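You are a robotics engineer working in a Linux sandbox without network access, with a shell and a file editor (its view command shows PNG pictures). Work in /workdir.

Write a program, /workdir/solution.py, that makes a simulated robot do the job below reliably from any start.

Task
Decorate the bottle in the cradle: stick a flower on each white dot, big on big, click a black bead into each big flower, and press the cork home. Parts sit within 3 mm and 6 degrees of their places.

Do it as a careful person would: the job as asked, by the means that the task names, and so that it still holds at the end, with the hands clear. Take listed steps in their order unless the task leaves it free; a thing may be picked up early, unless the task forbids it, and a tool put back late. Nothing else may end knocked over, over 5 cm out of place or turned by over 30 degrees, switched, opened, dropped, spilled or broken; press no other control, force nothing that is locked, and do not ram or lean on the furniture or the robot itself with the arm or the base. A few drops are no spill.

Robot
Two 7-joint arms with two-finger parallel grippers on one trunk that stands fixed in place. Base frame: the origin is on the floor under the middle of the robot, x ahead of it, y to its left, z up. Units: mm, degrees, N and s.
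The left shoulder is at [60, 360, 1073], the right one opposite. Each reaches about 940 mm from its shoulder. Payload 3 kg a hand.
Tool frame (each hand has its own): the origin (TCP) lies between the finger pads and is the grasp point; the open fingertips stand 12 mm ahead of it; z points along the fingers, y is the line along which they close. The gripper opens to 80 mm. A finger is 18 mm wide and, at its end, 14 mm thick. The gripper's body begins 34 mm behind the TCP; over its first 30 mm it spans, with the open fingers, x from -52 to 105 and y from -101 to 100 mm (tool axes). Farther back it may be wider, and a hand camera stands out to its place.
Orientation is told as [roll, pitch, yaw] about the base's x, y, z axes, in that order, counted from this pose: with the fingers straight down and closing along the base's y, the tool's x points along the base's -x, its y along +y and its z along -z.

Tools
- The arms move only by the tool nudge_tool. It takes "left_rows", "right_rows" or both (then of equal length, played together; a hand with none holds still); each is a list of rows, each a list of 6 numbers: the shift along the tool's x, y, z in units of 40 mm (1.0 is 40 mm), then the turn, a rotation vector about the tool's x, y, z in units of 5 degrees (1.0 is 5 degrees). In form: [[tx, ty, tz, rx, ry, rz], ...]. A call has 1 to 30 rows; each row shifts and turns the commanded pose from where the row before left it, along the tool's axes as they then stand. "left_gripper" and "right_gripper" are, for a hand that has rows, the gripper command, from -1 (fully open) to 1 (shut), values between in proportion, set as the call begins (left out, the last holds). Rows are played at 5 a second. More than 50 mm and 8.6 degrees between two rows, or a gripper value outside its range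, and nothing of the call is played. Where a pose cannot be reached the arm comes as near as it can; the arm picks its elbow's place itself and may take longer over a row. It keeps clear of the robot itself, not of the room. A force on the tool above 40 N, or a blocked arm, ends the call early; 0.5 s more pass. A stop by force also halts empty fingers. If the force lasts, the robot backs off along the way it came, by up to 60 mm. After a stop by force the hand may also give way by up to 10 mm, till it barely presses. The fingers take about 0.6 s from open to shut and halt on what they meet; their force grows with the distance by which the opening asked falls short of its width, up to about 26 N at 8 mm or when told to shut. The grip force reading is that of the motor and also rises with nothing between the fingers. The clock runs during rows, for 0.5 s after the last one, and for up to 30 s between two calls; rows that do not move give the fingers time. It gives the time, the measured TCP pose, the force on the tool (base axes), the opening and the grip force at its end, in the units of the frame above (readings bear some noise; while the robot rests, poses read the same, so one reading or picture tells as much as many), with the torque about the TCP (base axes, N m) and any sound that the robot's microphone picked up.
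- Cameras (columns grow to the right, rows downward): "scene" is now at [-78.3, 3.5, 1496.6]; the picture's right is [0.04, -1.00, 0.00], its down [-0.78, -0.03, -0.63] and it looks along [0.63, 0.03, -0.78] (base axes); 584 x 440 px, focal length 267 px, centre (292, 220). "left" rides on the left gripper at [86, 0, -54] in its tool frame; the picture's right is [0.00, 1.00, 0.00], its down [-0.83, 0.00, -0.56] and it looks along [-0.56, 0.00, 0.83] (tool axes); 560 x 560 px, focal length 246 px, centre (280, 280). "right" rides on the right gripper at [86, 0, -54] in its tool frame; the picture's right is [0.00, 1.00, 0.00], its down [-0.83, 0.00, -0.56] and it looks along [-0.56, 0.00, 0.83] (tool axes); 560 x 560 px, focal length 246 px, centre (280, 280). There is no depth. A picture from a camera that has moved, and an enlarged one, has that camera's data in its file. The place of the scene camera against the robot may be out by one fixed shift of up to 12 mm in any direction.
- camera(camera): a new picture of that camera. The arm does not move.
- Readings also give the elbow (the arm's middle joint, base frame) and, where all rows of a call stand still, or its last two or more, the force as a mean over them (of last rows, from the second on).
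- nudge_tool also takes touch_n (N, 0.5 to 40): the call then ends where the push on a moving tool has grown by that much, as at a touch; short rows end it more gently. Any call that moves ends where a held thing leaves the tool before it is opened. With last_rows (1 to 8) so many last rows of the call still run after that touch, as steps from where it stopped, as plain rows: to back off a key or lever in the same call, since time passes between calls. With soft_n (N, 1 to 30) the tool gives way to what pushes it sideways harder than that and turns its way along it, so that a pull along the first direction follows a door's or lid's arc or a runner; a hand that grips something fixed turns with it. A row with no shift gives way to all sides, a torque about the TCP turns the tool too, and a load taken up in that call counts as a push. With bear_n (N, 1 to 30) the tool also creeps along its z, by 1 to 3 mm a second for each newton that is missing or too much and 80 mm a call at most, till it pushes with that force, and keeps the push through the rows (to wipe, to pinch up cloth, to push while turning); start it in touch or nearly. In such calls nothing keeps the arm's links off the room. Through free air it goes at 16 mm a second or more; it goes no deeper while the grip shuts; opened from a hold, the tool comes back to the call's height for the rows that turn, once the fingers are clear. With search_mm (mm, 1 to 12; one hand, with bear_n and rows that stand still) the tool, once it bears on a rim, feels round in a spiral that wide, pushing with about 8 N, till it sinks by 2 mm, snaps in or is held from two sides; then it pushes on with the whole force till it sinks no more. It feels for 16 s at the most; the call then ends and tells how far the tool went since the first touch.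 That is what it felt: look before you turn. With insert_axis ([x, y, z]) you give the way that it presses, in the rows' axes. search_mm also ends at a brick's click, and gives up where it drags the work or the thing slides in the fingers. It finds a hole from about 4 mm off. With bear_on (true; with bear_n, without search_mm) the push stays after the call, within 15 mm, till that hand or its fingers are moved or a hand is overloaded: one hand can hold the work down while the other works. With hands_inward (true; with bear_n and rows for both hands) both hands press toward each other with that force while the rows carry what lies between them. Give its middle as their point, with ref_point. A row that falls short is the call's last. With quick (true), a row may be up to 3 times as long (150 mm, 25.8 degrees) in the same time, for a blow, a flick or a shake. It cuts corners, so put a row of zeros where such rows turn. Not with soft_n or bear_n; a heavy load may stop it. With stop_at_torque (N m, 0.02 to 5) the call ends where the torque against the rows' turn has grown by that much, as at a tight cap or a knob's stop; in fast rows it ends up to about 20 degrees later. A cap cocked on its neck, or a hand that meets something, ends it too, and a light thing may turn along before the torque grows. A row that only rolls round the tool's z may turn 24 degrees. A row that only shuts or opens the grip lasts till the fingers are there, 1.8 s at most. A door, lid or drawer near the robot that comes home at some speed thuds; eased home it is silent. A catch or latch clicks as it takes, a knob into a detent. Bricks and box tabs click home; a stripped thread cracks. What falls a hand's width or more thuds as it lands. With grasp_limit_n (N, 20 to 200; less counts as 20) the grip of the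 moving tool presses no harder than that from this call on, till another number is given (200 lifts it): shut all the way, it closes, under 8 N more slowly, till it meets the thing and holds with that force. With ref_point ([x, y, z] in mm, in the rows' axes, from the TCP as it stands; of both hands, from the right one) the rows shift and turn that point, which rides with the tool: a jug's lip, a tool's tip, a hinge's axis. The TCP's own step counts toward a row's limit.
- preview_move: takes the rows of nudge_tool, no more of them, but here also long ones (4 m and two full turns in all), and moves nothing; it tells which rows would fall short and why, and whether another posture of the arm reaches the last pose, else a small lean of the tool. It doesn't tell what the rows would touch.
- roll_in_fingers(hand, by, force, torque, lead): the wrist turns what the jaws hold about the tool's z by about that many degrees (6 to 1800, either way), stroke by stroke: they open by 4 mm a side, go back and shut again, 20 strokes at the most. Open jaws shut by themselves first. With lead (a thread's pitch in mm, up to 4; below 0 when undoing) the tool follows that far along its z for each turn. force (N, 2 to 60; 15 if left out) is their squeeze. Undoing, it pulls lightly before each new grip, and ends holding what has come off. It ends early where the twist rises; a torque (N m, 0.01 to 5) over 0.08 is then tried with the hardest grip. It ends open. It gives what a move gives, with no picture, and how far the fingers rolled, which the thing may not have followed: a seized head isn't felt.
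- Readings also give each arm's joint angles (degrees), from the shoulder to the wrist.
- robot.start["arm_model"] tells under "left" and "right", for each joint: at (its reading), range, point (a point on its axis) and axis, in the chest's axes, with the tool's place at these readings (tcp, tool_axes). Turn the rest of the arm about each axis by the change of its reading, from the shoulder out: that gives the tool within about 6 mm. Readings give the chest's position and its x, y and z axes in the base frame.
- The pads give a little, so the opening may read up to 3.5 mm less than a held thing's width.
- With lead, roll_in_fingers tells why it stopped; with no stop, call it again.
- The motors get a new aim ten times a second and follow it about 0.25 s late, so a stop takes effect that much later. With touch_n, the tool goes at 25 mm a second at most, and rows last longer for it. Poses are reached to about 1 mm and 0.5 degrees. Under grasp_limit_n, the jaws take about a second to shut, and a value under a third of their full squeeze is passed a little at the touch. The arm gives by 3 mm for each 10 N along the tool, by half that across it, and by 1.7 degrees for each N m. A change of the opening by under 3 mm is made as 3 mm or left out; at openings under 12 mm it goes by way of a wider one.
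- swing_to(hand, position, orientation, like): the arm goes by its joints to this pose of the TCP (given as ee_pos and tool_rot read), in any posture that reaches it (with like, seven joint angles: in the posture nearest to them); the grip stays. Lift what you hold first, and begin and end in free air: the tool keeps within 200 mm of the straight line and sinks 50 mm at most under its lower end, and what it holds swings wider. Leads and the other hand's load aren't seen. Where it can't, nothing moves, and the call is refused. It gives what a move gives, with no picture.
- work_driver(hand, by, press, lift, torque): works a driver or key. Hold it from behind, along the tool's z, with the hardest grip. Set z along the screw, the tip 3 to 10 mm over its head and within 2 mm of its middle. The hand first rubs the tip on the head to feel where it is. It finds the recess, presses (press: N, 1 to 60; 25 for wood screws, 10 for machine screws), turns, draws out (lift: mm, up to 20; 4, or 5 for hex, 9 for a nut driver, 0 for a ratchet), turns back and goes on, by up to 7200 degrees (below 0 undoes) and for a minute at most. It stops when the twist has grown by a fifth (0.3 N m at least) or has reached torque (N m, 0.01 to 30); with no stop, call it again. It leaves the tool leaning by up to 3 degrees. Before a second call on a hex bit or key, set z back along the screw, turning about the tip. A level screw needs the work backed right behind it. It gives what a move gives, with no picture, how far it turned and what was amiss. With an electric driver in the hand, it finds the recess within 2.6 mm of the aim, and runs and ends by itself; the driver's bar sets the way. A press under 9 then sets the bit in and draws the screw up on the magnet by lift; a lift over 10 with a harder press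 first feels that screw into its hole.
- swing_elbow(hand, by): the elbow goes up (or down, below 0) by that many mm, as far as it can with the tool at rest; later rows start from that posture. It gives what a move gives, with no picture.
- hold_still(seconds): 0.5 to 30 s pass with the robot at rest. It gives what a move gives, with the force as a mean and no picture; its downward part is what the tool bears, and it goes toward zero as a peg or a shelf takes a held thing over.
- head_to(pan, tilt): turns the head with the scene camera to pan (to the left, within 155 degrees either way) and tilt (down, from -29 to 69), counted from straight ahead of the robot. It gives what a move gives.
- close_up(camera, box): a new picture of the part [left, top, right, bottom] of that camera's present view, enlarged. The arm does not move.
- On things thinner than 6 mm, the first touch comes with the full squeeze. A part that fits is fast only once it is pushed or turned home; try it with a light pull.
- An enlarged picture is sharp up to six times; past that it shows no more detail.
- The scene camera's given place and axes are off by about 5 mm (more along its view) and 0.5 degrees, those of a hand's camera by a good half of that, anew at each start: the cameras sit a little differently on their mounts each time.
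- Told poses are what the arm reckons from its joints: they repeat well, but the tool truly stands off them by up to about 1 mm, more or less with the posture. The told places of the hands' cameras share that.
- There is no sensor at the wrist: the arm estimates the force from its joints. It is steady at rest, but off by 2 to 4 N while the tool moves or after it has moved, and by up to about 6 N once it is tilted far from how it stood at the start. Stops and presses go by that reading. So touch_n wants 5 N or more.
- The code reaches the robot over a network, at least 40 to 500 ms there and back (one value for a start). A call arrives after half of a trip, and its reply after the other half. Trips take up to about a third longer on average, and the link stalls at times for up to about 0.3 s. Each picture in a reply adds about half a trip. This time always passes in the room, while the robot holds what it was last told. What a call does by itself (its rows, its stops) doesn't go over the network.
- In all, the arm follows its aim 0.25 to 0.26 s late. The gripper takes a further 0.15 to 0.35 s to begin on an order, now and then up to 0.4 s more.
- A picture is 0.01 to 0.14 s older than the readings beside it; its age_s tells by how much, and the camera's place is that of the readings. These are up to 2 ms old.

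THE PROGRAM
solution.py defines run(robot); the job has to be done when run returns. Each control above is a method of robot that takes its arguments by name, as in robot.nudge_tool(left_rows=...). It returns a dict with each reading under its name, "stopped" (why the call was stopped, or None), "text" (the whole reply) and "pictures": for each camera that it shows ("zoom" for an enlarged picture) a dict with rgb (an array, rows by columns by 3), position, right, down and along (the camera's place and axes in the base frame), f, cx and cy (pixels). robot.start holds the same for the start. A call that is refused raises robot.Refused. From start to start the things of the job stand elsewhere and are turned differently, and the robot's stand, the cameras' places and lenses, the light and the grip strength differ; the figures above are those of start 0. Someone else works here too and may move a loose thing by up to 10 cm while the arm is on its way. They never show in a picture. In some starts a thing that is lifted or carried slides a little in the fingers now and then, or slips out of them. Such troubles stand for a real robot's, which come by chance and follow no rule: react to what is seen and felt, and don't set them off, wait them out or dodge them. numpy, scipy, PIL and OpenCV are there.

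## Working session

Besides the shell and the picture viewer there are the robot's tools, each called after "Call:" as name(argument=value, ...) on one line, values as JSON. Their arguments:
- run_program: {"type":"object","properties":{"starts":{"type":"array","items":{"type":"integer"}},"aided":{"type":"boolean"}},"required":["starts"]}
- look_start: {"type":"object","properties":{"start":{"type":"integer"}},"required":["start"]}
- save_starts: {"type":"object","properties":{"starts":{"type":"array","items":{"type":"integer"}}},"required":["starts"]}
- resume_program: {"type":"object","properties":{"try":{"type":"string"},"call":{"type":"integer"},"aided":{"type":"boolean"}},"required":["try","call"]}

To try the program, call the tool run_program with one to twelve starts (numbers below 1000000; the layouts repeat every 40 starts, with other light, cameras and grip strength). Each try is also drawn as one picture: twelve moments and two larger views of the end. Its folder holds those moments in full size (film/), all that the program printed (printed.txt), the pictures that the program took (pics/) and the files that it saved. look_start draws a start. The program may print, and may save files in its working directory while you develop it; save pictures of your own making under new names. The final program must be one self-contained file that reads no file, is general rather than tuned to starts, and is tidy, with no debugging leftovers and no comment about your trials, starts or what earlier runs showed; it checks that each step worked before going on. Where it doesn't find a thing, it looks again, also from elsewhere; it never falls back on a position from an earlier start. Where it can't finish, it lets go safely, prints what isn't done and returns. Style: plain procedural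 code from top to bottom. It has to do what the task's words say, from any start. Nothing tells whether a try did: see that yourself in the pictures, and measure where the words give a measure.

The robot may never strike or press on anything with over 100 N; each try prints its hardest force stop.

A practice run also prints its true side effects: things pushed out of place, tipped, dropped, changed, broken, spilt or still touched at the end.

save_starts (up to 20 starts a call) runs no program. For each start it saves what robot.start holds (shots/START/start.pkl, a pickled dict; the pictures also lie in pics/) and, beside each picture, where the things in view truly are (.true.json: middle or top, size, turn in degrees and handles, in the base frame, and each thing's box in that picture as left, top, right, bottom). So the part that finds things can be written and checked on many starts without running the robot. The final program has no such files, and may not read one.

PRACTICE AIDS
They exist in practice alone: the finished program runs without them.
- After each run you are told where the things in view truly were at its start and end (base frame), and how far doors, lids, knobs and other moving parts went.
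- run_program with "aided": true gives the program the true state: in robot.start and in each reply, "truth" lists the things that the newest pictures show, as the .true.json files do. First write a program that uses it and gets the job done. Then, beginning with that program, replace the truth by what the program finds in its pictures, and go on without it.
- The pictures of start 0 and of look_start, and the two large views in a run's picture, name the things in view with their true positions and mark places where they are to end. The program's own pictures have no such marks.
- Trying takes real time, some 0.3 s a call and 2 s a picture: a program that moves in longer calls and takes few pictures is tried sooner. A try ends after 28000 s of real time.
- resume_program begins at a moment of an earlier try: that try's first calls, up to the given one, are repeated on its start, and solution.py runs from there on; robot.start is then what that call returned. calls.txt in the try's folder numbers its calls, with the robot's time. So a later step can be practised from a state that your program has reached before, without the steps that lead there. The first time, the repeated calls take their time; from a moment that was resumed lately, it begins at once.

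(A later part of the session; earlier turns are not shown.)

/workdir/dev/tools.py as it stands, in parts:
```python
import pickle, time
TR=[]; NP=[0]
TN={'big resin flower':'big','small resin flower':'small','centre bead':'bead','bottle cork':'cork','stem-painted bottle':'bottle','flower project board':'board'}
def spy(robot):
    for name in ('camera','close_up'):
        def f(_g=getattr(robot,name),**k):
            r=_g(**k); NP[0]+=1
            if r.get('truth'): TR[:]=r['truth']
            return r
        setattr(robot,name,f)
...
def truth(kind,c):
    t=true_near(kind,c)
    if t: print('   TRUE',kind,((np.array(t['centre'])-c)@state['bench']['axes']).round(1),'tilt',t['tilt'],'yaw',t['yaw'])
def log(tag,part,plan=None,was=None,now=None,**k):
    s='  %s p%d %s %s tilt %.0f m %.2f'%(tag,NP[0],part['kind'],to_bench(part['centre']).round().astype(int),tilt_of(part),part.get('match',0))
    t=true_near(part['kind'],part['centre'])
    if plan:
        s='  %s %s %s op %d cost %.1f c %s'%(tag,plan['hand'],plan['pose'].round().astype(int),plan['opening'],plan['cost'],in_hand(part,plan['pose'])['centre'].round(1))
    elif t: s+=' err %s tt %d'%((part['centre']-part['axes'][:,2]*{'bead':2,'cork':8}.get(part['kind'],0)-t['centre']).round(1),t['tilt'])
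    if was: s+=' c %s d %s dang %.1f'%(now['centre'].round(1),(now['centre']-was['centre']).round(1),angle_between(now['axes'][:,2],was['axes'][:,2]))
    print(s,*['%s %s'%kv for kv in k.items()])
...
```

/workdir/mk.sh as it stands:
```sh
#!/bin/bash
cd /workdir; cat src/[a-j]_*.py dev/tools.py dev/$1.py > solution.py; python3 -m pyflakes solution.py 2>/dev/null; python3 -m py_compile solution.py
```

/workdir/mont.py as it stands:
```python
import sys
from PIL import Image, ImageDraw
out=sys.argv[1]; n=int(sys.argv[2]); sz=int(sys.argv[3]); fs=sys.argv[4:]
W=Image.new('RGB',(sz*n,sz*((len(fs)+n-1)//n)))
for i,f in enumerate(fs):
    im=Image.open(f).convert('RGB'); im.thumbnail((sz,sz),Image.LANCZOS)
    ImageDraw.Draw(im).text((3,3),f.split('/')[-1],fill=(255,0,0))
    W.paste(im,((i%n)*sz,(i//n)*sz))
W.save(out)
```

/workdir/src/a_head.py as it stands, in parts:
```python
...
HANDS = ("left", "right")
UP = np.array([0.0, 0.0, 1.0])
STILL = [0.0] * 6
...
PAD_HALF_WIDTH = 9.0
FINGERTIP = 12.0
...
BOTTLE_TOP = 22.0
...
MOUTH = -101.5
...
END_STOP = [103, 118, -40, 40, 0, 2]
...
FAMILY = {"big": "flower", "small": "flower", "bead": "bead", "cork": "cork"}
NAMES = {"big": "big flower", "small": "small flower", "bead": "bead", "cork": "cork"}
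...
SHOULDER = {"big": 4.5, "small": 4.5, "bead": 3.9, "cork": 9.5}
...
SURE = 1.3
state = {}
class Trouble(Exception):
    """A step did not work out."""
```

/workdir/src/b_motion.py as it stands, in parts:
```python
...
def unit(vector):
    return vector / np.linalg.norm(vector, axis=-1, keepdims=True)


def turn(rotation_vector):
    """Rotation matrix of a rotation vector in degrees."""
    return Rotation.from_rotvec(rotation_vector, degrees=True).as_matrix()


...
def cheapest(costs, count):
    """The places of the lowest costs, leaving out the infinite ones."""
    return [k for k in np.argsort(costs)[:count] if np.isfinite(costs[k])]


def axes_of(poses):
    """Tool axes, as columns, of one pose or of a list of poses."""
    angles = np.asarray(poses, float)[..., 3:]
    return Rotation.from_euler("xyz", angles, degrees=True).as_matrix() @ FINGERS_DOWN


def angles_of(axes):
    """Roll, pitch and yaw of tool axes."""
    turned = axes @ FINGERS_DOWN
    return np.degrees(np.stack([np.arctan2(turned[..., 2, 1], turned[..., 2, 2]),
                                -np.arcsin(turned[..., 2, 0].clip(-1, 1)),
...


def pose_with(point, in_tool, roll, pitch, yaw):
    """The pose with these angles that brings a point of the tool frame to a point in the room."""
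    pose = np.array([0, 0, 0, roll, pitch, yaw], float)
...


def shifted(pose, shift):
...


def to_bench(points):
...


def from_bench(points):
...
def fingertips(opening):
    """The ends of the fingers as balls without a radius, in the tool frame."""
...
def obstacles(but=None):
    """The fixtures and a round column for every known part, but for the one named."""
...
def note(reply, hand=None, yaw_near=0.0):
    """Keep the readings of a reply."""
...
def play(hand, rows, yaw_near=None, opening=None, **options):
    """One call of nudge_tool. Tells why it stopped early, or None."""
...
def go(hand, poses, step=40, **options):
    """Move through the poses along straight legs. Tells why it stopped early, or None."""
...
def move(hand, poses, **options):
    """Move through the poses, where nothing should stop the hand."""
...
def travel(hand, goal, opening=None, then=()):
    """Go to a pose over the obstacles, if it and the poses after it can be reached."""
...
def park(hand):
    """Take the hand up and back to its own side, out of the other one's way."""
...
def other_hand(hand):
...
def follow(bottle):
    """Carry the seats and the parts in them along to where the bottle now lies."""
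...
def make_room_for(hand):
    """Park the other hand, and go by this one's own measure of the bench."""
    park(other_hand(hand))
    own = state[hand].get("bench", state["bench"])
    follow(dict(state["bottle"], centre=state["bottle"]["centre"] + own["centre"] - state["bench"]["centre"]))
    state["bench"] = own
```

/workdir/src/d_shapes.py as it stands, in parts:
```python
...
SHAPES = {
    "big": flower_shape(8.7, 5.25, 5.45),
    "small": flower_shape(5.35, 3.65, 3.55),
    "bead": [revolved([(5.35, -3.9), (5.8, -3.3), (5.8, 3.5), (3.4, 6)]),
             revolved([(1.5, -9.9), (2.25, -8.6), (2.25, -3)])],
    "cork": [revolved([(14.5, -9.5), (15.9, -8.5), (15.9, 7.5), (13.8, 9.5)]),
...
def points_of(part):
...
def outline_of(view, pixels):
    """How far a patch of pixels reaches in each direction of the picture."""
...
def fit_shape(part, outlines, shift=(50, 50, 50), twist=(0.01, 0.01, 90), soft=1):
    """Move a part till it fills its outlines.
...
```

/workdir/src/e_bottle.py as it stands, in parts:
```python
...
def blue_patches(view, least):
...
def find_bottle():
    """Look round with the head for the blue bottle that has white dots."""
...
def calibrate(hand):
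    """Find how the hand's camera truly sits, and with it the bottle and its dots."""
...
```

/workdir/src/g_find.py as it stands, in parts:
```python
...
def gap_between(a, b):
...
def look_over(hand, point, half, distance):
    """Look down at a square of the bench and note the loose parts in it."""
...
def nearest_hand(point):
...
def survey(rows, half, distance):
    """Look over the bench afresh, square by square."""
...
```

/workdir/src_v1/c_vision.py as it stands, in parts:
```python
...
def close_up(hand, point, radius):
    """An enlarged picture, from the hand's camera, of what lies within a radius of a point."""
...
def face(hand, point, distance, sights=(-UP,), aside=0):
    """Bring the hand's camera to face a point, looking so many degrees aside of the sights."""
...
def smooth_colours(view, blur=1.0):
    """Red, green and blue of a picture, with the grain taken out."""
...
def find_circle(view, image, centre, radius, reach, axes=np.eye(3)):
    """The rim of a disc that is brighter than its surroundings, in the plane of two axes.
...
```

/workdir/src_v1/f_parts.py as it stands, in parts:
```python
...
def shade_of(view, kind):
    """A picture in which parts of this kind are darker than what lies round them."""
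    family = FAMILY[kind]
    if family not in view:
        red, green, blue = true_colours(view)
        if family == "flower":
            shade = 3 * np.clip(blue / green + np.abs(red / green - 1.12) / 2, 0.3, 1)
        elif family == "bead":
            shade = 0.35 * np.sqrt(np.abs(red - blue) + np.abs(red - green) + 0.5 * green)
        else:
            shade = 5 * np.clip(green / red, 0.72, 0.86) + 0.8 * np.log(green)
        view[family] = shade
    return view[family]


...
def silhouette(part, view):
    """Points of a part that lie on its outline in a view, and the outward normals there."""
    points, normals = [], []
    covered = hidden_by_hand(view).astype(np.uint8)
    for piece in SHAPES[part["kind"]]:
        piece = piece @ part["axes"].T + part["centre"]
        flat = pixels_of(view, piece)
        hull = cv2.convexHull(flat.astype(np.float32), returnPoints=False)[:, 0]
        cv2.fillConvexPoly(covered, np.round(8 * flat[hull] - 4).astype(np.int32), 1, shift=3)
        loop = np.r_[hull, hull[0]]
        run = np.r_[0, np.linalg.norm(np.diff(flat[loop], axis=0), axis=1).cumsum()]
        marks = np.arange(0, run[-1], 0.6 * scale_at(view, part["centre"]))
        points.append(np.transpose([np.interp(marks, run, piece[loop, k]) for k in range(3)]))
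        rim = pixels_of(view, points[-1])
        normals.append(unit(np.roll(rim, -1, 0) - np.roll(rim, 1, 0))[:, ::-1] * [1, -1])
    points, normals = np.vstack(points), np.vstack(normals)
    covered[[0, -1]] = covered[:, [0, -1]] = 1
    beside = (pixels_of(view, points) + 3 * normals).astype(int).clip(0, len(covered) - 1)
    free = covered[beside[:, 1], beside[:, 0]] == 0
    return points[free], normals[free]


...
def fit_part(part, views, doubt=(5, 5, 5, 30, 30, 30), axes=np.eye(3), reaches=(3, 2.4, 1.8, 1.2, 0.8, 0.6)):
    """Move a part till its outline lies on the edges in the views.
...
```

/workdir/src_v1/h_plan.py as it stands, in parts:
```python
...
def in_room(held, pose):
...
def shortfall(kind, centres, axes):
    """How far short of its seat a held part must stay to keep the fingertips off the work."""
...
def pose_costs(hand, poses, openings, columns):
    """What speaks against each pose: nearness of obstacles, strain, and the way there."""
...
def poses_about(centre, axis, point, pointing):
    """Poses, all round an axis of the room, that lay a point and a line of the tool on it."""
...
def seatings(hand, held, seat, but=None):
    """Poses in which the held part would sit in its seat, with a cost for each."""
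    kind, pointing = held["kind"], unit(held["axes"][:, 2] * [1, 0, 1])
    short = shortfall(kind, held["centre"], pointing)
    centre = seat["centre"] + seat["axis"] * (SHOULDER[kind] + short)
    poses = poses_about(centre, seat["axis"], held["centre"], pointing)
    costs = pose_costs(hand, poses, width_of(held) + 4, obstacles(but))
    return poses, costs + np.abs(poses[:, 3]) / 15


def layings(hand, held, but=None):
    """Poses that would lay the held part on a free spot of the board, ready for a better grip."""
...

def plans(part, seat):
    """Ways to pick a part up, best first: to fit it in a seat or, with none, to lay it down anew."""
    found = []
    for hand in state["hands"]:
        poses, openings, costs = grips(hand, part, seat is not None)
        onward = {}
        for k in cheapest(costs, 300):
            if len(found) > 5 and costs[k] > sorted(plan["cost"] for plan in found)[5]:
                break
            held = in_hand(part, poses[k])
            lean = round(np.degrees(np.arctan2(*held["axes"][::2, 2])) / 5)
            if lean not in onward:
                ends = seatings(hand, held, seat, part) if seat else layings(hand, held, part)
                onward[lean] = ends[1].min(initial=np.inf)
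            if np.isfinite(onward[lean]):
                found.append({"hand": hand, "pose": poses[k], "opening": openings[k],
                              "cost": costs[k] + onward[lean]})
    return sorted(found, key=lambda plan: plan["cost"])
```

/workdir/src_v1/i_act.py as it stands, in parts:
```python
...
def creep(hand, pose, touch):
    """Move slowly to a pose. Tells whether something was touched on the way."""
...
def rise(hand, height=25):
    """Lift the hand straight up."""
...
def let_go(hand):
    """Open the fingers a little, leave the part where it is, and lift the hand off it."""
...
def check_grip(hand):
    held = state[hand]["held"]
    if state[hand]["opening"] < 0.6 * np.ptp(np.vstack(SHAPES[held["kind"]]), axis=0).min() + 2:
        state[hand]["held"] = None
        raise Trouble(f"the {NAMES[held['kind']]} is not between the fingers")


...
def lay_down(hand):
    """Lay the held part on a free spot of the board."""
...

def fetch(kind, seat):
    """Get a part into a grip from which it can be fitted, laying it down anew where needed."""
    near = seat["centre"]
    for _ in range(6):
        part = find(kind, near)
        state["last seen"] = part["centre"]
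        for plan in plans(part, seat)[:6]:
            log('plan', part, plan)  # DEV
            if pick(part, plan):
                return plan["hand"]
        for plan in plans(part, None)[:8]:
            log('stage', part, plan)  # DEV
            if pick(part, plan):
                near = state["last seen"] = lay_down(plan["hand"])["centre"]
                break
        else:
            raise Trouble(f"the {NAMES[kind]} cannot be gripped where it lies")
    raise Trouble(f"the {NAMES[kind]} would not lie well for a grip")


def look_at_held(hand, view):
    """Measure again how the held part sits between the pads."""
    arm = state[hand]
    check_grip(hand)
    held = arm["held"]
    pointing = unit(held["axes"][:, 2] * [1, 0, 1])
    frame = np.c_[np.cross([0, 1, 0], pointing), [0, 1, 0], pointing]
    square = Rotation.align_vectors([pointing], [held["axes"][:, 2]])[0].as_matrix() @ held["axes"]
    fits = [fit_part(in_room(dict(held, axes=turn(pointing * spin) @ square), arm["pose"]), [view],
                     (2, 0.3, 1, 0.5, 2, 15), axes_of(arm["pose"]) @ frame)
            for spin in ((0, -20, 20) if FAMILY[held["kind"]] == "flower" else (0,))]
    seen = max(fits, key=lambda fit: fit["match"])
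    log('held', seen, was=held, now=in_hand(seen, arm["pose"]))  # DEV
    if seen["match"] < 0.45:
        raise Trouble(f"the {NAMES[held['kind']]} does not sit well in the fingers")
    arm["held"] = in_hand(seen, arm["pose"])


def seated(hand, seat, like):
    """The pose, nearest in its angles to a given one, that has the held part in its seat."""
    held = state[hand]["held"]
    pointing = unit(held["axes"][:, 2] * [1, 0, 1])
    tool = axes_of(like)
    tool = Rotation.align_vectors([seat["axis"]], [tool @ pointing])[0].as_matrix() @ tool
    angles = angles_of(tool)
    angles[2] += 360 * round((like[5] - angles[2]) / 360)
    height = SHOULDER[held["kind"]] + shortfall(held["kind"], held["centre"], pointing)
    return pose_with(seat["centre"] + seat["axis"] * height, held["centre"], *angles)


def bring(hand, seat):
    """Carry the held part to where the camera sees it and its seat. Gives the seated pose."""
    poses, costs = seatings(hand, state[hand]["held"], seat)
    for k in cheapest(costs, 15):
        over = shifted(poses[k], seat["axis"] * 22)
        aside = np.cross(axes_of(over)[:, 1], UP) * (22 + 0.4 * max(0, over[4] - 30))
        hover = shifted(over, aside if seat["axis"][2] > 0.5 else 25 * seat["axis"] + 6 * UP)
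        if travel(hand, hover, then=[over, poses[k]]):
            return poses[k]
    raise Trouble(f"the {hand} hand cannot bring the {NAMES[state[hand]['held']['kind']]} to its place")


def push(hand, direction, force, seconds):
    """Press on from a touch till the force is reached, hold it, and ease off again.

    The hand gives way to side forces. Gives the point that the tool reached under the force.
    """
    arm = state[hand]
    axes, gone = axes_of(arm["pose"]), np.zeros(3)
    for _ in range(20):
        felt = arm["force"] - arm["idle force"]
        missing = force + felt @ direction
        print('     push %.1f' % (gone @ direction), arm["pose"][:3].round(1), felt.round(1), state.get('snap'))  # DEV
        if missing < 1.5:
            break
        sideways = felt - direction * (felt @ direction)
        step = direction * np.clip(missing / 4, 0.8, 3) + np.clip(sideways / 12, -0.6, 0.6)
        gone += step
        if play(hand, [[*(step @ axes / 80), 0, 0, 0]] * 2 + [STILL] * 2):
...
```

```bash
cd /workdir; python3 - <<'E'
def sub(f,a,b,n=1):
    s=open(f).read(); assert s.count(a)>=1,(f,a); s=s.replace(a,b) if n==0 else s.replace(a,b,n); open(f,'w').write(s)
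sub('src/h_plan.py','''    centre = seat["centre"] + seat["axis"] * (SHOULDER[kind] + short)
    poses = poses_about(centre, seat["axis"], held["centre"], pointing)
''','''    outward = seat["axes"][:, 2]
    poses = poses_about(seat["centre"] + outward * (SHOULDER[kind] + short), outward, held["centre"], pointing)
''')
sub('src/h_plan.py','''    for hand in state["hands"]:
        poses, openings, costs = grips''','''    for hand in seat["hands"] if seat else state["hands"]:
        poses, openings, costs = grips''')
sub('src/h_plan.py','''def plans(part, seat):''','''def touchings(hand, point, direction, columns):
    """Poses in which the shut fingertips would bear on a point, best first, each with its tip."""
    found = []
    for lean in (0, -15, 15, -30, 30, 45, 60, 75, -60, -75):
        pointing = turn([0, lean, 0]) @ UP
        tip = np.array([PAD_HALF_WIDTH * np.sign(lean), 0, FINGERTIP])
        poses = poses_about(point - direction, direction, tip, pointing)
        if len(poses):
            costs = pose_costs(hand, poses, 0, columns) + abs(lean) / 30 + np.abs(poses[:, 3]) / 15
            found += [(cost, pose, tip) for cost, pose in zip(costs, poses)]
    return [found[k][1:] for k in cheapest([way[0] for way in found], 15)]


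def plans(part, seat):''')
sub('src/f_parts.py','for piece in SHAPES[part["kind"]]:','for piece in SHAPES[part["kind"]][:1 if part.get("sunk") else None]:')
s=open('src/i_act.py').read()
s=s[:s.index('def seated(')]
s=s.replace('''def fetch(kind, seat):
    """Get a part into a grip from which it can be fitted, laying it down anew where needed."""
    near = seat["centre"]
''','''def fetch(seat):
    """Get a part into a grip from which it fits a seat, laying it down anew where needed."""
    kind, near = seat["kind"], seat["centre"]
''')
s=s.replace('''def look_at_held(hand, view):
    """Measure again how the held part sits between the pads."""
    arm = state[hand]
    check_grip(hand)
    held = arm["held"]
''','''def look_at_held(hand):
    """Measure again how the held part sits between the pads."""
    arm = state[hand]
    check_grip(hand)
    held = arm["held"]
    view = close_up(hand, in_room(held, arm["pose"])["centre"], 4 + 0.8 * np.ptp(points_of(held), axis=0).max())
''')
s+='''def seated(hand, seat, like):
    """The pose, nearest in its angles to a given one, that has the held part in its seat."""
    held, outward = state[hand]["held"], seat["axes"][:, 2]
    pointing = unit(held["axes"][:, 2] * [1, 0, 1])
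    tool = axes_of(like)
    tool = Rotation.align_vectors([outward], [tool @ pointing])[0].as_matrix() @ tool
    angles = angles_of(tool)
    angles[2] += 360 * round((like[5] - angles[2]) / 360)
    height = SHOULDER[held["kind"]] + shortfall(held["kind"], held["centre"], pointing)
    return pose_with(seat["centre"] + outward * height, held["centre"], *angles)


def bring(hand, seat):
    """Carry the held part to where the camera sees it and its seat. Gives the seated pose."""
    poses, costs = seatings(hand, state[hand]["held"], seat)
    outward = seat["axes"][:, 2]
    for k in cheapest(costs, 15):
        over = shifted(poses[k], outward * 22)
        aside = np.cross(axes_of(over)[:, 1], UP) * (22 + 0.4 * max(0, over[4] - 30))
        hover = shifted(over, aside if outward[2] > 0.5 else 10 * outward + 6 * UP)
        if travel(hand, hover, then=[over, poses[k]]):
            look_at_held(hand)
            return poses[k]
    raise Trouble(f"the {hand} hand cannot bring the {NAMES[seat['kind']]} to its place")


def push(hand, direction, force, seconds):
    """Press on from a touch till the force is reached, hold it, and ease off again.

    The hand gives way to side forces. Gives the point that the tool reached under the force.
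    """
    arm = state[hand]
    axes, gone = axes_of(arm["pose"]), np.zeros(3)
    while gone @ direction < 36:
        felt = arm["force"] - arm["idle force"]
        missing = force + felt @ direction
        print('     push %.1f' % (gone @ direction), arm["pose"][:3].round(1), felt.round(1), state['snapped'])  # DEV
        if missing < 1.5:
            break
        sideways = felt - direction * (felt @ direction)
        step = direction * np.clip(missing / 4, 0.8, 3) + np.clip(sideways / 12, -0.6, 0.6)
        gone += step
        if play(hand, [[*(step @ axes / 80), 0, 0, 0]] * 2 + [STILL] * 2):
            return arm["pose"][:3]
    note(state["robot"].hold_still(seconds=seconds))
    reached = arm["pose"][:3]
    play(hand, [[*(-gone @ axes / 160), 0, 0, 0]] * 4)
    return reached


def press(hand, point, direction, force, seconds, but=None):
    """Press on a point with the shut fingertips. Gives how far past the point they came."""
    arm = state[hand]
    for pose, tip in touchings(hand, point, direction, obstacles(but)):
        if travel(hand, shifted(pose, -14 * direction), 0, [pose]):
            move(hand, [shifted(pose, -5 * direction)], step=3)
            arm["idle force"] = arm["force"]
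            print('   press pose', pose.round(1))  # DEV
            if not creep(hand, shifted(pose, 9 * direction), 6):
                raise Trouble("the fingertips met nothing to press on")
            reached = push(hand, direction, force, seconds)
            move(hand, [shifted(pose, -14 * direction)], step=8)
            return (reached + axes_of(pose) @ tip - point) @ direction
    raise Trouble(f"the {hand} hand cannot reach the place to press")


def brace(hand):
    """Stand the shut fingers just behind the end stop of the cradle, so the board cannot slide."""
    along = state["bench"]["axes"][:, 0]
    for pose, _ in touchings(hand, from_bench([END_STOP[1] + 2, 0, -10]), -along, obstacles()):
        if travel(hand, shifted(pose, 8 * along), 0, [pose]):
            print('   brace', pose.round())  # DEV
            creep(hand, pose, 6)
            return
    raise Trouble(f"the {hand} hand cannot reach the end stop of the cradle")


'''
open('src/i_act.py','w').write(s)
E
cat > src/j_job.py <<'E'
# ---------------------------------------------------------------- the steps of the job

def set_flower(seat):
    """Lay a flower on the middle of its dot."""
    hand = fetch(seat)
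    arm = state[hand]
    pose = bring(hand, seat)
    view = close_up(hand, seat["centre"], 20)
    dot, radius, seen = find_circle(view, smooth_colours(view)[0], seat["centre"], seat["radius"], 4)
    print('   dot', (dot - seat["centre"]).round(1), round(radius, 1), round(seen, 2))  # DEV
    if seen < 0.5 or abs(radius - seat["radius"]) > 1:
        raise Trouble("the dot is not where it was")
    pose = seated(hand, dict(seat, centre=dot), pose)
    aim = dot + UP * SHOULDER[seat["kind"]]
    for _ in range(3):
        move(hand, [shifted(pose, UP * 20), shifted(pose, UP * 9)], step=8)
        move(hand, [shifted(pose, UP * 4)], step=3)
        creep(hand, shifted(pose, -4 * UP), 6)
        check_grip(hand)
        flower = in_room(arm["held"], arm["pose"])
        flower["centre"][2] = aim[2]
        flower = fit_part(flower, [close_up(hand, aim, 20)], (2, 2, 0.1, 1, 1, 5))
        miss = (flower["centre"] - aim) * [1, 1, 0]
        log('contact', flower, off=(arm["pose"] - pose).round(1), miss=miss.round(1))  # DEV
        if np.linalg.norm(miss) < 1.2:
            break
        pose = shifted(pose, (arm["pose"][:3] - pose[:3]) * [1, 1, 0] - miss)
        rise(hand, 8)
    let_go(hand)
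    flower = fit_part(flower, [close_up(hand, aim, 22)], (3, 3, 0.1, 1, 1, 10))
    log('released', flower, miss=(flower["centre"] - aim).round(1))  # DEV
    if flower["match"] < 0.45 or np.linalg.norm(flower["centre"] - aim) > 2.2:
        raise Trouble("the flower did not stay on the middle of its dot")
    seat["part"] = dict(flower, centre=flower["centre"] + seat["centre"] - dot)


def set_bead(seat):
    """Stand a bead in the hole of a big flower."""
    hand = fetch(seat)
    arm = state[hand]
    for _ in range(3):
        pose = bring(hand, seat)
        view = close_up(hand, seat["centre"], 20)
        flower = fit_part(seat["under"]["part"], [view], (3, 3, 0.1, 0.5, 0.5, 5))
        top = flower["centre"] + UP * SHOULDER["big"]
        hole, radius, seen = find_circle(view, -smooth_colours(view)[1], top, 2.8, 1.2)
        log('hole', flower, off=(hole - top).round(2), r=round(radius, 2), seen=seen)  # DEV
        if seen < 0.6 or abs(radius - 2.8) > 0.7:
            raise Trouble("the hole of the flower is not where it was")
        pose = seated(hand, dict(seat, centre=hole), pose)
        move(hand, [shifted(pose, UP * 22), shifted(pose, UP * 13)], step=8)
        move(hand, [shifted(pose, UP * 7)], step=3)
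        touched = creep(hand, pose, 6)
        check_grip(hand)
        height = in_room(arm["held"], arm["pose"])["centre"][2] - SHOULDER["bead"] - hole[2]
        print('   in', touched, (arm["pose"] - pose).round(1), pose.round(), 'height %.1f' % height)  # DEV
        close_up(hand, hole, 20); truth('bead', hole)  # DEV
        if height < 4.6:
            let_go(hand)
            middle = seat["under"]["part"]["centre"] + UP * (SHOULDER["big"] + SHOULDER["bead"] + 1)
            seat["part"] = {"kind": "bead", "centre": middle, "axes": np.eye(3), "sure": 9, "sunk": True}
            return
        rise(hand, 15)
    raise Trouble("the stem of the bead did not find the hole")


def set_cork(seat):
    """Put the cork into the neck and push it in, while the other hand backs the cradle."""
    hand = fetch(seat)
    arm, outward = state[hand], seat["axes"][:, 2]
    pose = bring(hand, seat)
    close_up(hand, seat["centre"], 30)  # DEV
    brace(other_hand(hand))
    look_at_held(hand)
    pose = seated(hand, seat, pose)
    move(hand, [shifted(pose, outward * 24), shifted(pose, outward * 19)], step=3)
    arm["idle force"] = arm["force"]
    touched = creep(hand, shifted(pose, outward * 7), 10)
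    print('   in', touched, ((arm["pose"] - pose)[:3] @ state["bench"]["axes"]).round(1), arm["force"])  # DEV
    close_up(hand, seat["centre"], 40); truth('cork', seat["centre"])  # DEV
    if (arm["pose"] - pose)[:3] @ outward > 11:
        move(hand, [shifted(pose, outward * 24)], step=5)
        raise Trouble("the cork did not find the neck")
    push(hand, -outward, 30, 0.5)
    close_up(hand, seat["centre"], 40); truth('cork', seat["centre"]); truth('bottle', seat["centre"])  # DEV
    cork = in_room(arm["held"], arm["pose"])
    let_go(hand)
    seat["part"] = dict(cork, centre=seat["centre"] + outward * SHOULDER["cork"], sunk=True)
    seat["home"] = state["snapped"]


def press_home(seat):
    """Press a part that is in its seat till it is fast."""
    part, outward = seat["part"], seat["axes"][:, 2]
    hand = state["busy"] if state["busy"] in seat["hands"] else seat["hands"][0]
    make_room_for(hand)
    top = part["centre"] + outward * SHAPES[part["kind"]][0][:, 2].max()
    if part["kind"] == "cork":
        brace(other_hand(hand))
    force, seconds = (20, 3) if FAMILY[part["kind"]] == "flower" else (30, 0.5)
    depth = press(hand, top, -outward, force, seconds, part)
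    print('   pressed %.1f' % depth, state["snapped"])  # DEV
    if FAMILY[part["kind"]] == "flower":
        seat["home"] = abs(depth) < 2
    else:
        seat["home"] = state["snapped"]


def check_work():
    """Look at the bottle from above: where it lies now, and which parts are still in place."""
    hand = state["busy"]
    for _ in range(2):
        middle = state["bottle"]["centre"]
        if not face(hand, middle + UP * BOTTLE_TOP, 230):
            raise Trouble("the hand cannot get a view of the bottle")
        view = close_up(hand, middle, 150)
        fits = [fit_shape(state["bottle"], [outline_of(view, patch)], (50, 50, 0.01))
                for patch in blue_patches(view, 3000)[:2]]
        bottle = min(fits, key=lambda fit: fit["misfit"], default=None)
        if bottle and bottle["misfit"] < 2:
            break
        park(hand)
        rough = find_bottle()
        follow(dict(rough, centre=np.r_[rough["centre"][:2], middle[2]]))
    else:
        raise Trouble("the bottle was lost from sight")
    follow(bottle)
    print('  check p%d' % NP[0], to_bench(bottle["centre"]).round(1), 'yaw %.1f misfit %.2f' % (np.degrees(np.arctan2(*(state["bench"]["axes"].T @ bottle["axes"])[1::-1, 0])), bottle["misfit"])); truth('bottle', bottle["centre"])  # DEV
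    if gap_between(bottle, state["bench"]) > 9:
        for side in state["hands"]:
            height = state[side]["bench"]["centre"][2]
            state[side]["bench"] = dict(bottle, centre=np.r_[bottle["centre"][:2], height])
        state["bench"] = state[hand]["bench"]
    for seat in state["seats"]:
        if seat["part"]:
            seen = fit_part(seat["part"], [view], (3, 3, 0.1, 0.5, 0.5, 5))
            off = gap_between(seen, seat)
            log(' seat', seen, off=((seen["centre"] - seat["centre"]) @ bottle["axes"]).round(1))  # DEV
            seat["part"] = seen if seen["match"] > 0.3 else None
            if not seat["part"] or (seat["kind"] == "cork" and off > SHOULDER["cork"] + 2.5):
                seat["home"] = False


def free_hands():
    """After a mishap: lay down what a hand still holds, and lift the hands off the work."""
    for hand in HANDS:
        arm = state[hand]
        try:
            if arm["held"]:
                state["last seen"] = arm["pose"][:3]
                check_grip(hand)
                rise(hand)
                lay_down(hand)
        except (Trouble, state["robot"].Refused) as trouble:
            print(trouble)
        if arm["held"]:
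            creep(hand, shifted(arm["pose"], -UP * 150), 6)
            let_go(hand)
        elif to_bench(arm["pose"][:3])[2] < 60:
            go(hand, [shifted(arm["pose"], UP * 30)], step=10)


def list_seats():
    """The places that take a part, in the order of the job."""
    hands = state["hands"]
    dots = max((state[hand]["dots"] for hand in hands), key=len)
    middle = np.mean([dot["centre"] for dot in dots], 0)
    flowers = [{"kind": "big" if dot["radius"] > 8.5 else "small", "radius": dot["radius"], "hands": hands,
                "centre": np.r_[dot["centre"][:2], from_bench(UP * BOTTLE_TOP)[2]], "axes": np.eye(3)}
               for dot in dots]
    flowers.sort(key=lambda seat: (seat["kind"], np.linalg.norm(seat["centre"] - middle)))
    beads = [{"kind": "bead", "under": seat, "hands": hands, "axes": np.eye(3),
              "centre": seat["centre"] + UP * 2 * SHOULDER["big"]} for seat in flowers if seat["kind"] == "big"]
    beads.sort(key=lambda seat: -to_bench(seat["centre"])[1])
    mouth = from_bench([MOUTH, 0, 0])
    cork = {"kind": "cork", "hands": [nearest_hand(mouth + 300 * unit(mouth - middle))], "centre": mouth,
            "axes": state["bench"]["axes"] @ turn([0, -90, 0])}
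    seats = flowers + beads + [cork]
    for seat in seats:
        seat.update(part=None, home=False, tries=0)
    return seats


def prepare(robot):
    """Find the bottle, calibrate the hands' cameras on it, and look over the bench."""
    state.clear()
    state.update(robot=robot, loose=[], seats=[], snapped=False)
    for hand in HANDS:
        state[hand] = {"pose": np.zeros(6), "mount": np.zeros(9), "held": None}
    note(robot.start)
    for hand in HANDS:
        park(hand)
    state["bench"] = state["bottle"] = find_bottle()
    state["hands"] = [hand for hand in HANDS if calibrate(hand) or calibrate(hand)]
    if not state["hands"]:
        raise Trouble("the bottle could not be measured")
    state["seats"] = list_seats()
    survey([-40], 150, 330)


def next_seat():
    for seat in state["seats"]:
        if not seat["home"] and seat["tries"] < 7 and seat.get("under", {"home": True})["home"]:
            return seat
    return None


def fill(seat):
    """One try at getting a part into a seat and fast there, with a look at the outcome."""
    seat["tries"] += 1
    state["snapped"] = False
    state["last seen"] = None
    try:
        if not seat["part"]:
            {"flower": set_flower, "bead": set_bead, "cork": set_cork}[FAMILY[seat["kind"]]](seat)
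        if not seat["home"]:
            press_home(seat)
    except (Trouble, state["robot"].Refused) as trouble:
        print(f"{NAMES[seat['kind']]}: {trouble}")
        EV.append('%s:%s' % (seat["kind"], str(trouble)[:60]))  # DEV
        free_hands()
        check_work()
        if state["last seen"] is not None:
            look_over(nearest_hand(state["last seen"]), state["last seen"], 125, 280)
    else:
        free_hands()
        check_work()


E
cat > dev/ex9.py <<'E'
def run(robot):
    spy(robot); t0=time.time()
    prepare(robot)
    print('loose',[(p['kind'],to_bench(p['centre'])[:2].round().tolist()) for p in state['loose'] if p['sure']>SURE])
    check_work()
    fill(state['seats'][-1])
    print(state['seats'][-1]['home'],EV)
    for h in HANDS: park(h)
    print('real',round(time.time()-t0))
E
sed -i 's/^TR=\[\]; NP=\[0\]/TR=[]; NP=[0]; EV=[]/' dev/tools.py
python3 - <<'E'
f='/workdir/src/b_motion.py'; s=open(f).read()
s=s.replace('''    park(other_hand(hand))
    own =''','''    park(other_hand(hand))
    state["busy"] = hand
    own =''')
open(f,'w').write(s)
E
./mk.sh ex9
```

```text
(no output)
```

Call:
run_program(starts=[0], aided=true)

```text
start 0: the program ran to its end; ended at 181 s after 146 calls; force stops 0; side effects: none; picture: runs/018_start0/film.png
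truly, at the start (base frame, mm): big resin flower middle [434.0, 65.0, 773.0], turned -110.0 degrees; big resin flower middle [834.0, -210.0, 764.0], turned -100.0 degrees; big resin flower middle [586.0, -82.0, 773.0], turned 13.0 degrees; small resin flower middle [520.0, 219.0, 773.0], turned -60.0 degrees; small resin flower middle [628.0, -184.0, 773.0], turned 162.0 degrees; small resin flower middle [747.0, -103.0, 775.0], turned 62.0 degrees; centre bead middle [475.0, 232.0, 775.0], turned -119.0 degrees; centre bead middle [486.0, -60.0, 775.0], turned 107.0 degrees; bottle cork middle [408.0, 234.0, 785.0], turned -134.0 degrees; fan vanes middle [715.0, 474.0, 959.0], turned to 0.0 degrees (shut 0.0, open 180.0); stem-painted bottle middle [560.0, 76.0, 791.0], turned 45.0 degrees; test card middle [537.0, 340.0, 760.0], turned -40.0 degrees; flower project board middle [559.0, 36.0, 776.0], turned -45.0 degrees; banding wheel plate middle [785.0, 304.0, 809.0], turned to -0.0 degrees (shut 0.0, open 180.0); money plant middle [860.0, 74.0, 842.0], turned -45.0 degrees; banding wheel middle [785.0, 304.0, 777.0], turned -45.0 degrees
truly, at the end (base frame, mm): big resin flower middle [434.0, 65.0, 773.0], turned -110.0 degrees; big resin flower middle [834.0, -210.0, 764.0], turned -100.0 degrees; big resin flower middle [586.0, -83.0, 773.0], turned 13.0 degrees; small resin flower middle [521.0, 219.0, 773.0], turned -60.0 degrees; small resin flower middle [628.0, -184.0, 773.0], turned 162.0 degrees; small resin flower middle [747.0, -103.0, 775.0], turned 62.0 degrees; centre bead middle [322.0, 73.0, 766.0], turned 138.0 degrees; centre bead middle [475.0, 232.0, 775.0], turned -119.0 degrees; centre bead middle [486.0, -60.0, 775.0], turned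 114.0 degrees; bottle cork middle [470.0, 166.0, 785.0], turned -135.0 degrees; rubber stamp middle [396.0, 679.0, 856.0], turned -35.0 degrees; ink pad lid middle [313.0, 766.0, 835.0], turned to -0.0 degrees (shut 0.0, open 150.0); ink pad middle [314.0, 767.0, 826.0], turned -45.0 degrees; fan vanes middle [715.0, 474.0, 959.0], turned to 0.0 degrees (shut 0.0, open 180.0); test card middle [537.0, 340.0, 760.0], turned -40.0 degrees
truly, parts that move: fan vanes turns from 0 (shut) to 180 (open) degrees: 0 at the start, 0 to 0 on the way, 0 at the end; banding wheel plate turns from 0 (shut) to 180 (open) degrees: -0 at the start, -0 to -0 on the way, -0 at the end; ink pad lid turns from 0 (shut) to 150 (open) degrees: -0 at the start, -0 to -0 on the way, -0 at the end; fan speed dial turns from 0 (shut) to 120 (open) degrees: 0 at the start, 0 to 0 on the way, 0 at the end
left misfit 0.48877651992684684
left mount [ 1.13  2.01  6.85  0.12  0.03 -0.01  0.27  0.08 -0.37] res 0.07 n 22 True bench [560.1  76.2 790.7] yaw -44.84 misfit 0.49
right misfit 0.9562662555130809
right mount [-1.42 -1.8   1.46  0.39 -0.11 -0.05 -0.96  0.29  1.6 ] res 0.10 n 20 True bench [560.   76.3 790.8] yaw -44.98 misfit 0.96
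loose [('big', [-81.0, -96.0]), ('bead', [-171.0, 50.0]), ('bead', [-166.0, -170.0]), ('cork', [-222.0, 7.0]), ('big', [131.0, -94.0]), ('small', [-128.0, 73.0]), ('small', [232.0, -136.0]), ('bead', [45.0, -150.0]), ('big', [397.0, -10.0]), ('small', [259.0, 5.0])]
  check p17 [-0.1  0.1  0. ] yaw 0.0 misfit 0.61
   TRUE bottle [ 0.4 -0.3  0.2] tilt 90 yaw 45.0
  fit p19 cork [-226    5   -6] tilt 91 m 0.85 err [ 0.6 -0.3 -0.4] tt 90
  plan left [402 241 790   0  -5 -45] op 37 cost 4.4 c [-1.2  0.   5.2]
  hover p20 cork [-227    5   -6] tilt 90 m 0.81 err [ 0.3 -0.1  0.1] tt 90
   at grip [-0.4 -0.5 -0.8  0.2 -0.1  0. ]
  held p21 cork [-147    1   10] tilt 90 m 0.51 err [-2.7  2.6  3.2] tt 90 c [ 1.7 -0.3  0.5] d [ 2.9 -0.3 -4. ] dang 0.0
   brace [656. -19. 787.   0.  30. -45.]
  held p23 cork [-148    1   10] tilt 90 m 0.58 err [-3.6  3.2  4. ] tt 90 c [ 2.7 -0.4 -0.5] d [ 1.  -0.1 -0.9] dang 0.4
   in True [-16.2  -0.1  -0.1] [0.5 0.  0.3]
   TRUE cork [-17.8   0.5  -3.7] tilt 91 yaw -139.0
cork: the cork did not find the neck
there is no way to lay the cork down
  check p25 [ 1.1 -0.4  0. ] yaw -0.0 misfit 0.36
   TRUE bottle [0.4 0.2 0.3] tilt 90 yaw 45.0
False ['cork:the cork did not find the neck']
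real 175
```

```bash
cd /workdir; ls runs/018_start0/pics/*zoom.png | tail -7; python3 mont.py /tmp/m.png 3 500 $(ls runs/018_start0/pics/*zoom.png | tail -7 | head -6)
```

```text
runs/018_start0/pics/083_zoom.png
runs/018_start0/pics/092_zoom.png
runs/018_start0/pics/093_zoom.png
runs/018_start0/pics/098_zoom.png
runs/018_start0/pics/102_zoom.png
runs/018_start0/pics/165_zoom.png
runs/018_start0/pics/168_zoom.png
```

View /tmp/m.png

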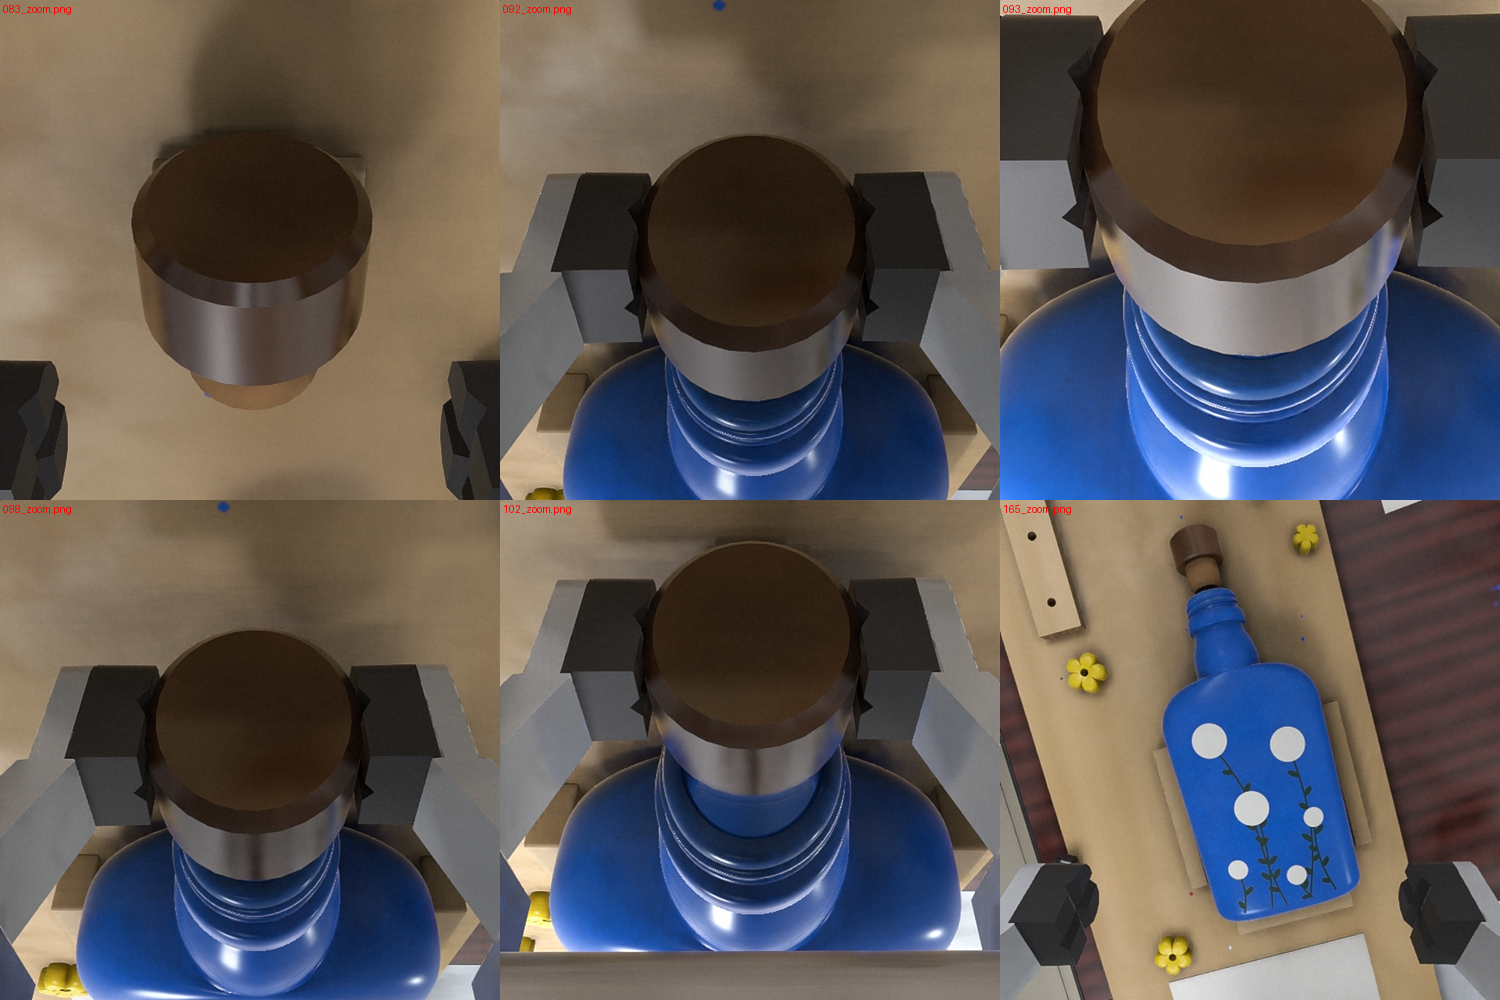

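```bash
cd /workdir; python3 - <<'E'
def sub(f,a,b,n=1):
    s=open(f).read(); assert s.count(a)>=1,(f,a); s=s.replace(a,b) if n==0 else s.replace(a,b,n); open(f,'w').write(s)
sub('src/f_parts.py','''            shade = 5 * np.clip(green / red, 0.72, 0.86) + 0.8 * np.log(green)
''','''            shade = (5 * np.clip(green / red, 0.72, 0.86) + 0.8 * np.log(green)
                     + 2 * np.clip(blue / red - 1.3, 0, 1))
''')
sub('src/i_act.py','''    fits = [fit_part(in_room(dict(held, axes=turn(pointing * spin) @ square), arm["pose"]), [view],
                     (2, 0.3, 1, 0.5, 2, 15), axes_of(arm["pose"]) @ frame)
            for spin in ((0, -20, 20) if FAMILY[held["kind"]] == "flower" else (0,))]
    seen = max(fits, key=lambda fit: fit["match"])
''','''    dump('held', view, held=held)  # DEV
    guesses = [in_room(dict(held, axes=turn(pointing * spin) @ square), arm["pose"])
               for spin in ((0, -20, 20) if FAMILY[held["kind"]] == "flower" else (0,))]
    frame = axes_of(arm["pose"]) @ frame
    kept = fit_part(guesses[0], [view], (0.15, 0.15, 0.15, 0.3, 0.5, 15), frame, (1.2, 0.8, 0.6))
    fits = [fit_part(guess, [view], (2, 0.3, 1, 0.5, 2, 15), frame) for guess in guesses]
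    seen = max(fits, key=lambda fit: fit["match"])
    seen = seen if seen["match"] > kept["match"] + 0.1 else kept
''')
sub('src/i_act.py','''    held = state[hand]["held"]
    poses, costs = layings(hand, held)
''','''    make_room_for(hand)
    held = state[hand]["held"]
    poses, costs = layings(hand, held)
''')
sub('src/j_job.py','''    for hand in HANDS:
        arm = state[hand]
        try:
            if arm["held"]:''','''    for hand in sorted(HANDS, key=lambda side: bool(state[side]["held"])):
        arm = state[hand]
        try:
            if arm["held"]:''')
sub('src/j_job.py','''        flower = fit_part(flower, [close_up(hand, aim, 20)], (2, 2, 0.1, 1, 1, 5))
''','''        view = close_up(hand, aim, 20)
        dump('contact', view, part=flower, aim=aim)  # DEV
        flower = fit_part(flower, [view], (2, 2, 0.1, 1, 1, 5))
''')
sub('src/j_job.py','''        close_up(hand, hole, 20); truth('bead', hole)  # DEV
''','''        dump('beadin', close_up(hand, hole, 20), held=arm["held"], hole=hole); truth('bead', hole)  # DEV
''')
sub('src/j_job.py','''    follow(bottle)
    print('  check''','''    follow(bottle)
    dump('check', view, bottle=bottle, seats=state["seats"])  # DEV
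    print('  check''')
E
cat >> dev/tools.py <<'E'
def dump(tag,view,**k):
    v={a:b for a,b in view.items() if a not in ('flower','bead','cork','hidden','rgb')}
    v['png']=cv2.imencode('.png',view['rgb'])[1]
    pickle.dump(dict(view=v,white=state[view['camera']]['white'],truth=list(TR),bench=state['bench'],**k),open('d_%03d_%s.pkl'%(NP[0],tag),'wb'))
def final_truth():
    T=[(TN.get(t['name']),t) for t in TR]
    b=[t for n,t in T if n=='bottle']
    if not b: return
    A=turn(UP*(b[0]['yaw']-90)); c=np.array(b[0]['centre'])
    D=np.array([(-14.3,-21.6),(31.8,-7.5),(-0.3,23.3),(66.6,-25.7),(46.6,27.3),(79.1,8.4)])
    out=[]
    for n,t in T:
        p=(np.array(t['centre'])-c)@A
        if n=='cork': out.append('cork %s t%d y%d'%(p.round(1),t['tilt'],(t['yaw']-b[0]['yaw'])%360))
        elif n in('big','small','bead'): out.append('%s %.1f z%.0f t%d'%(n[:2],np.linalg.norm(D-p[:2],axis=1).min(),p[2],t['tilt']))
    print('FINAL',', '.join(out))
E
cat > dev/full.py <<'E'
def run(robot):
    spy(robot); t0=time.time()
    prepare(robot)
    print('loose',[(p['kind'],to_bench(p['centre'])[:2].round().tolist()) for p in state['loose'] if p['sure']>SURE])
    while seat := next_seat():
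        print('SEAT',seat['kind'],to_bench(seat['centre']).round(),'try',seat['tries'],'t',round(time.time()-t0))
        fill(seat)
    final_truth()
    for h in HANDS: park(h)
    print(' '*1500)
    print('HOME',''.join(str(int(s['home'])) for s in state['seats']),'tries',[s['tries'] for s in state['seats']],EV)
    final_truth()
    print('real',round(time.time()-t0))
E
./mk.sh full
```

```text
(no output)
```

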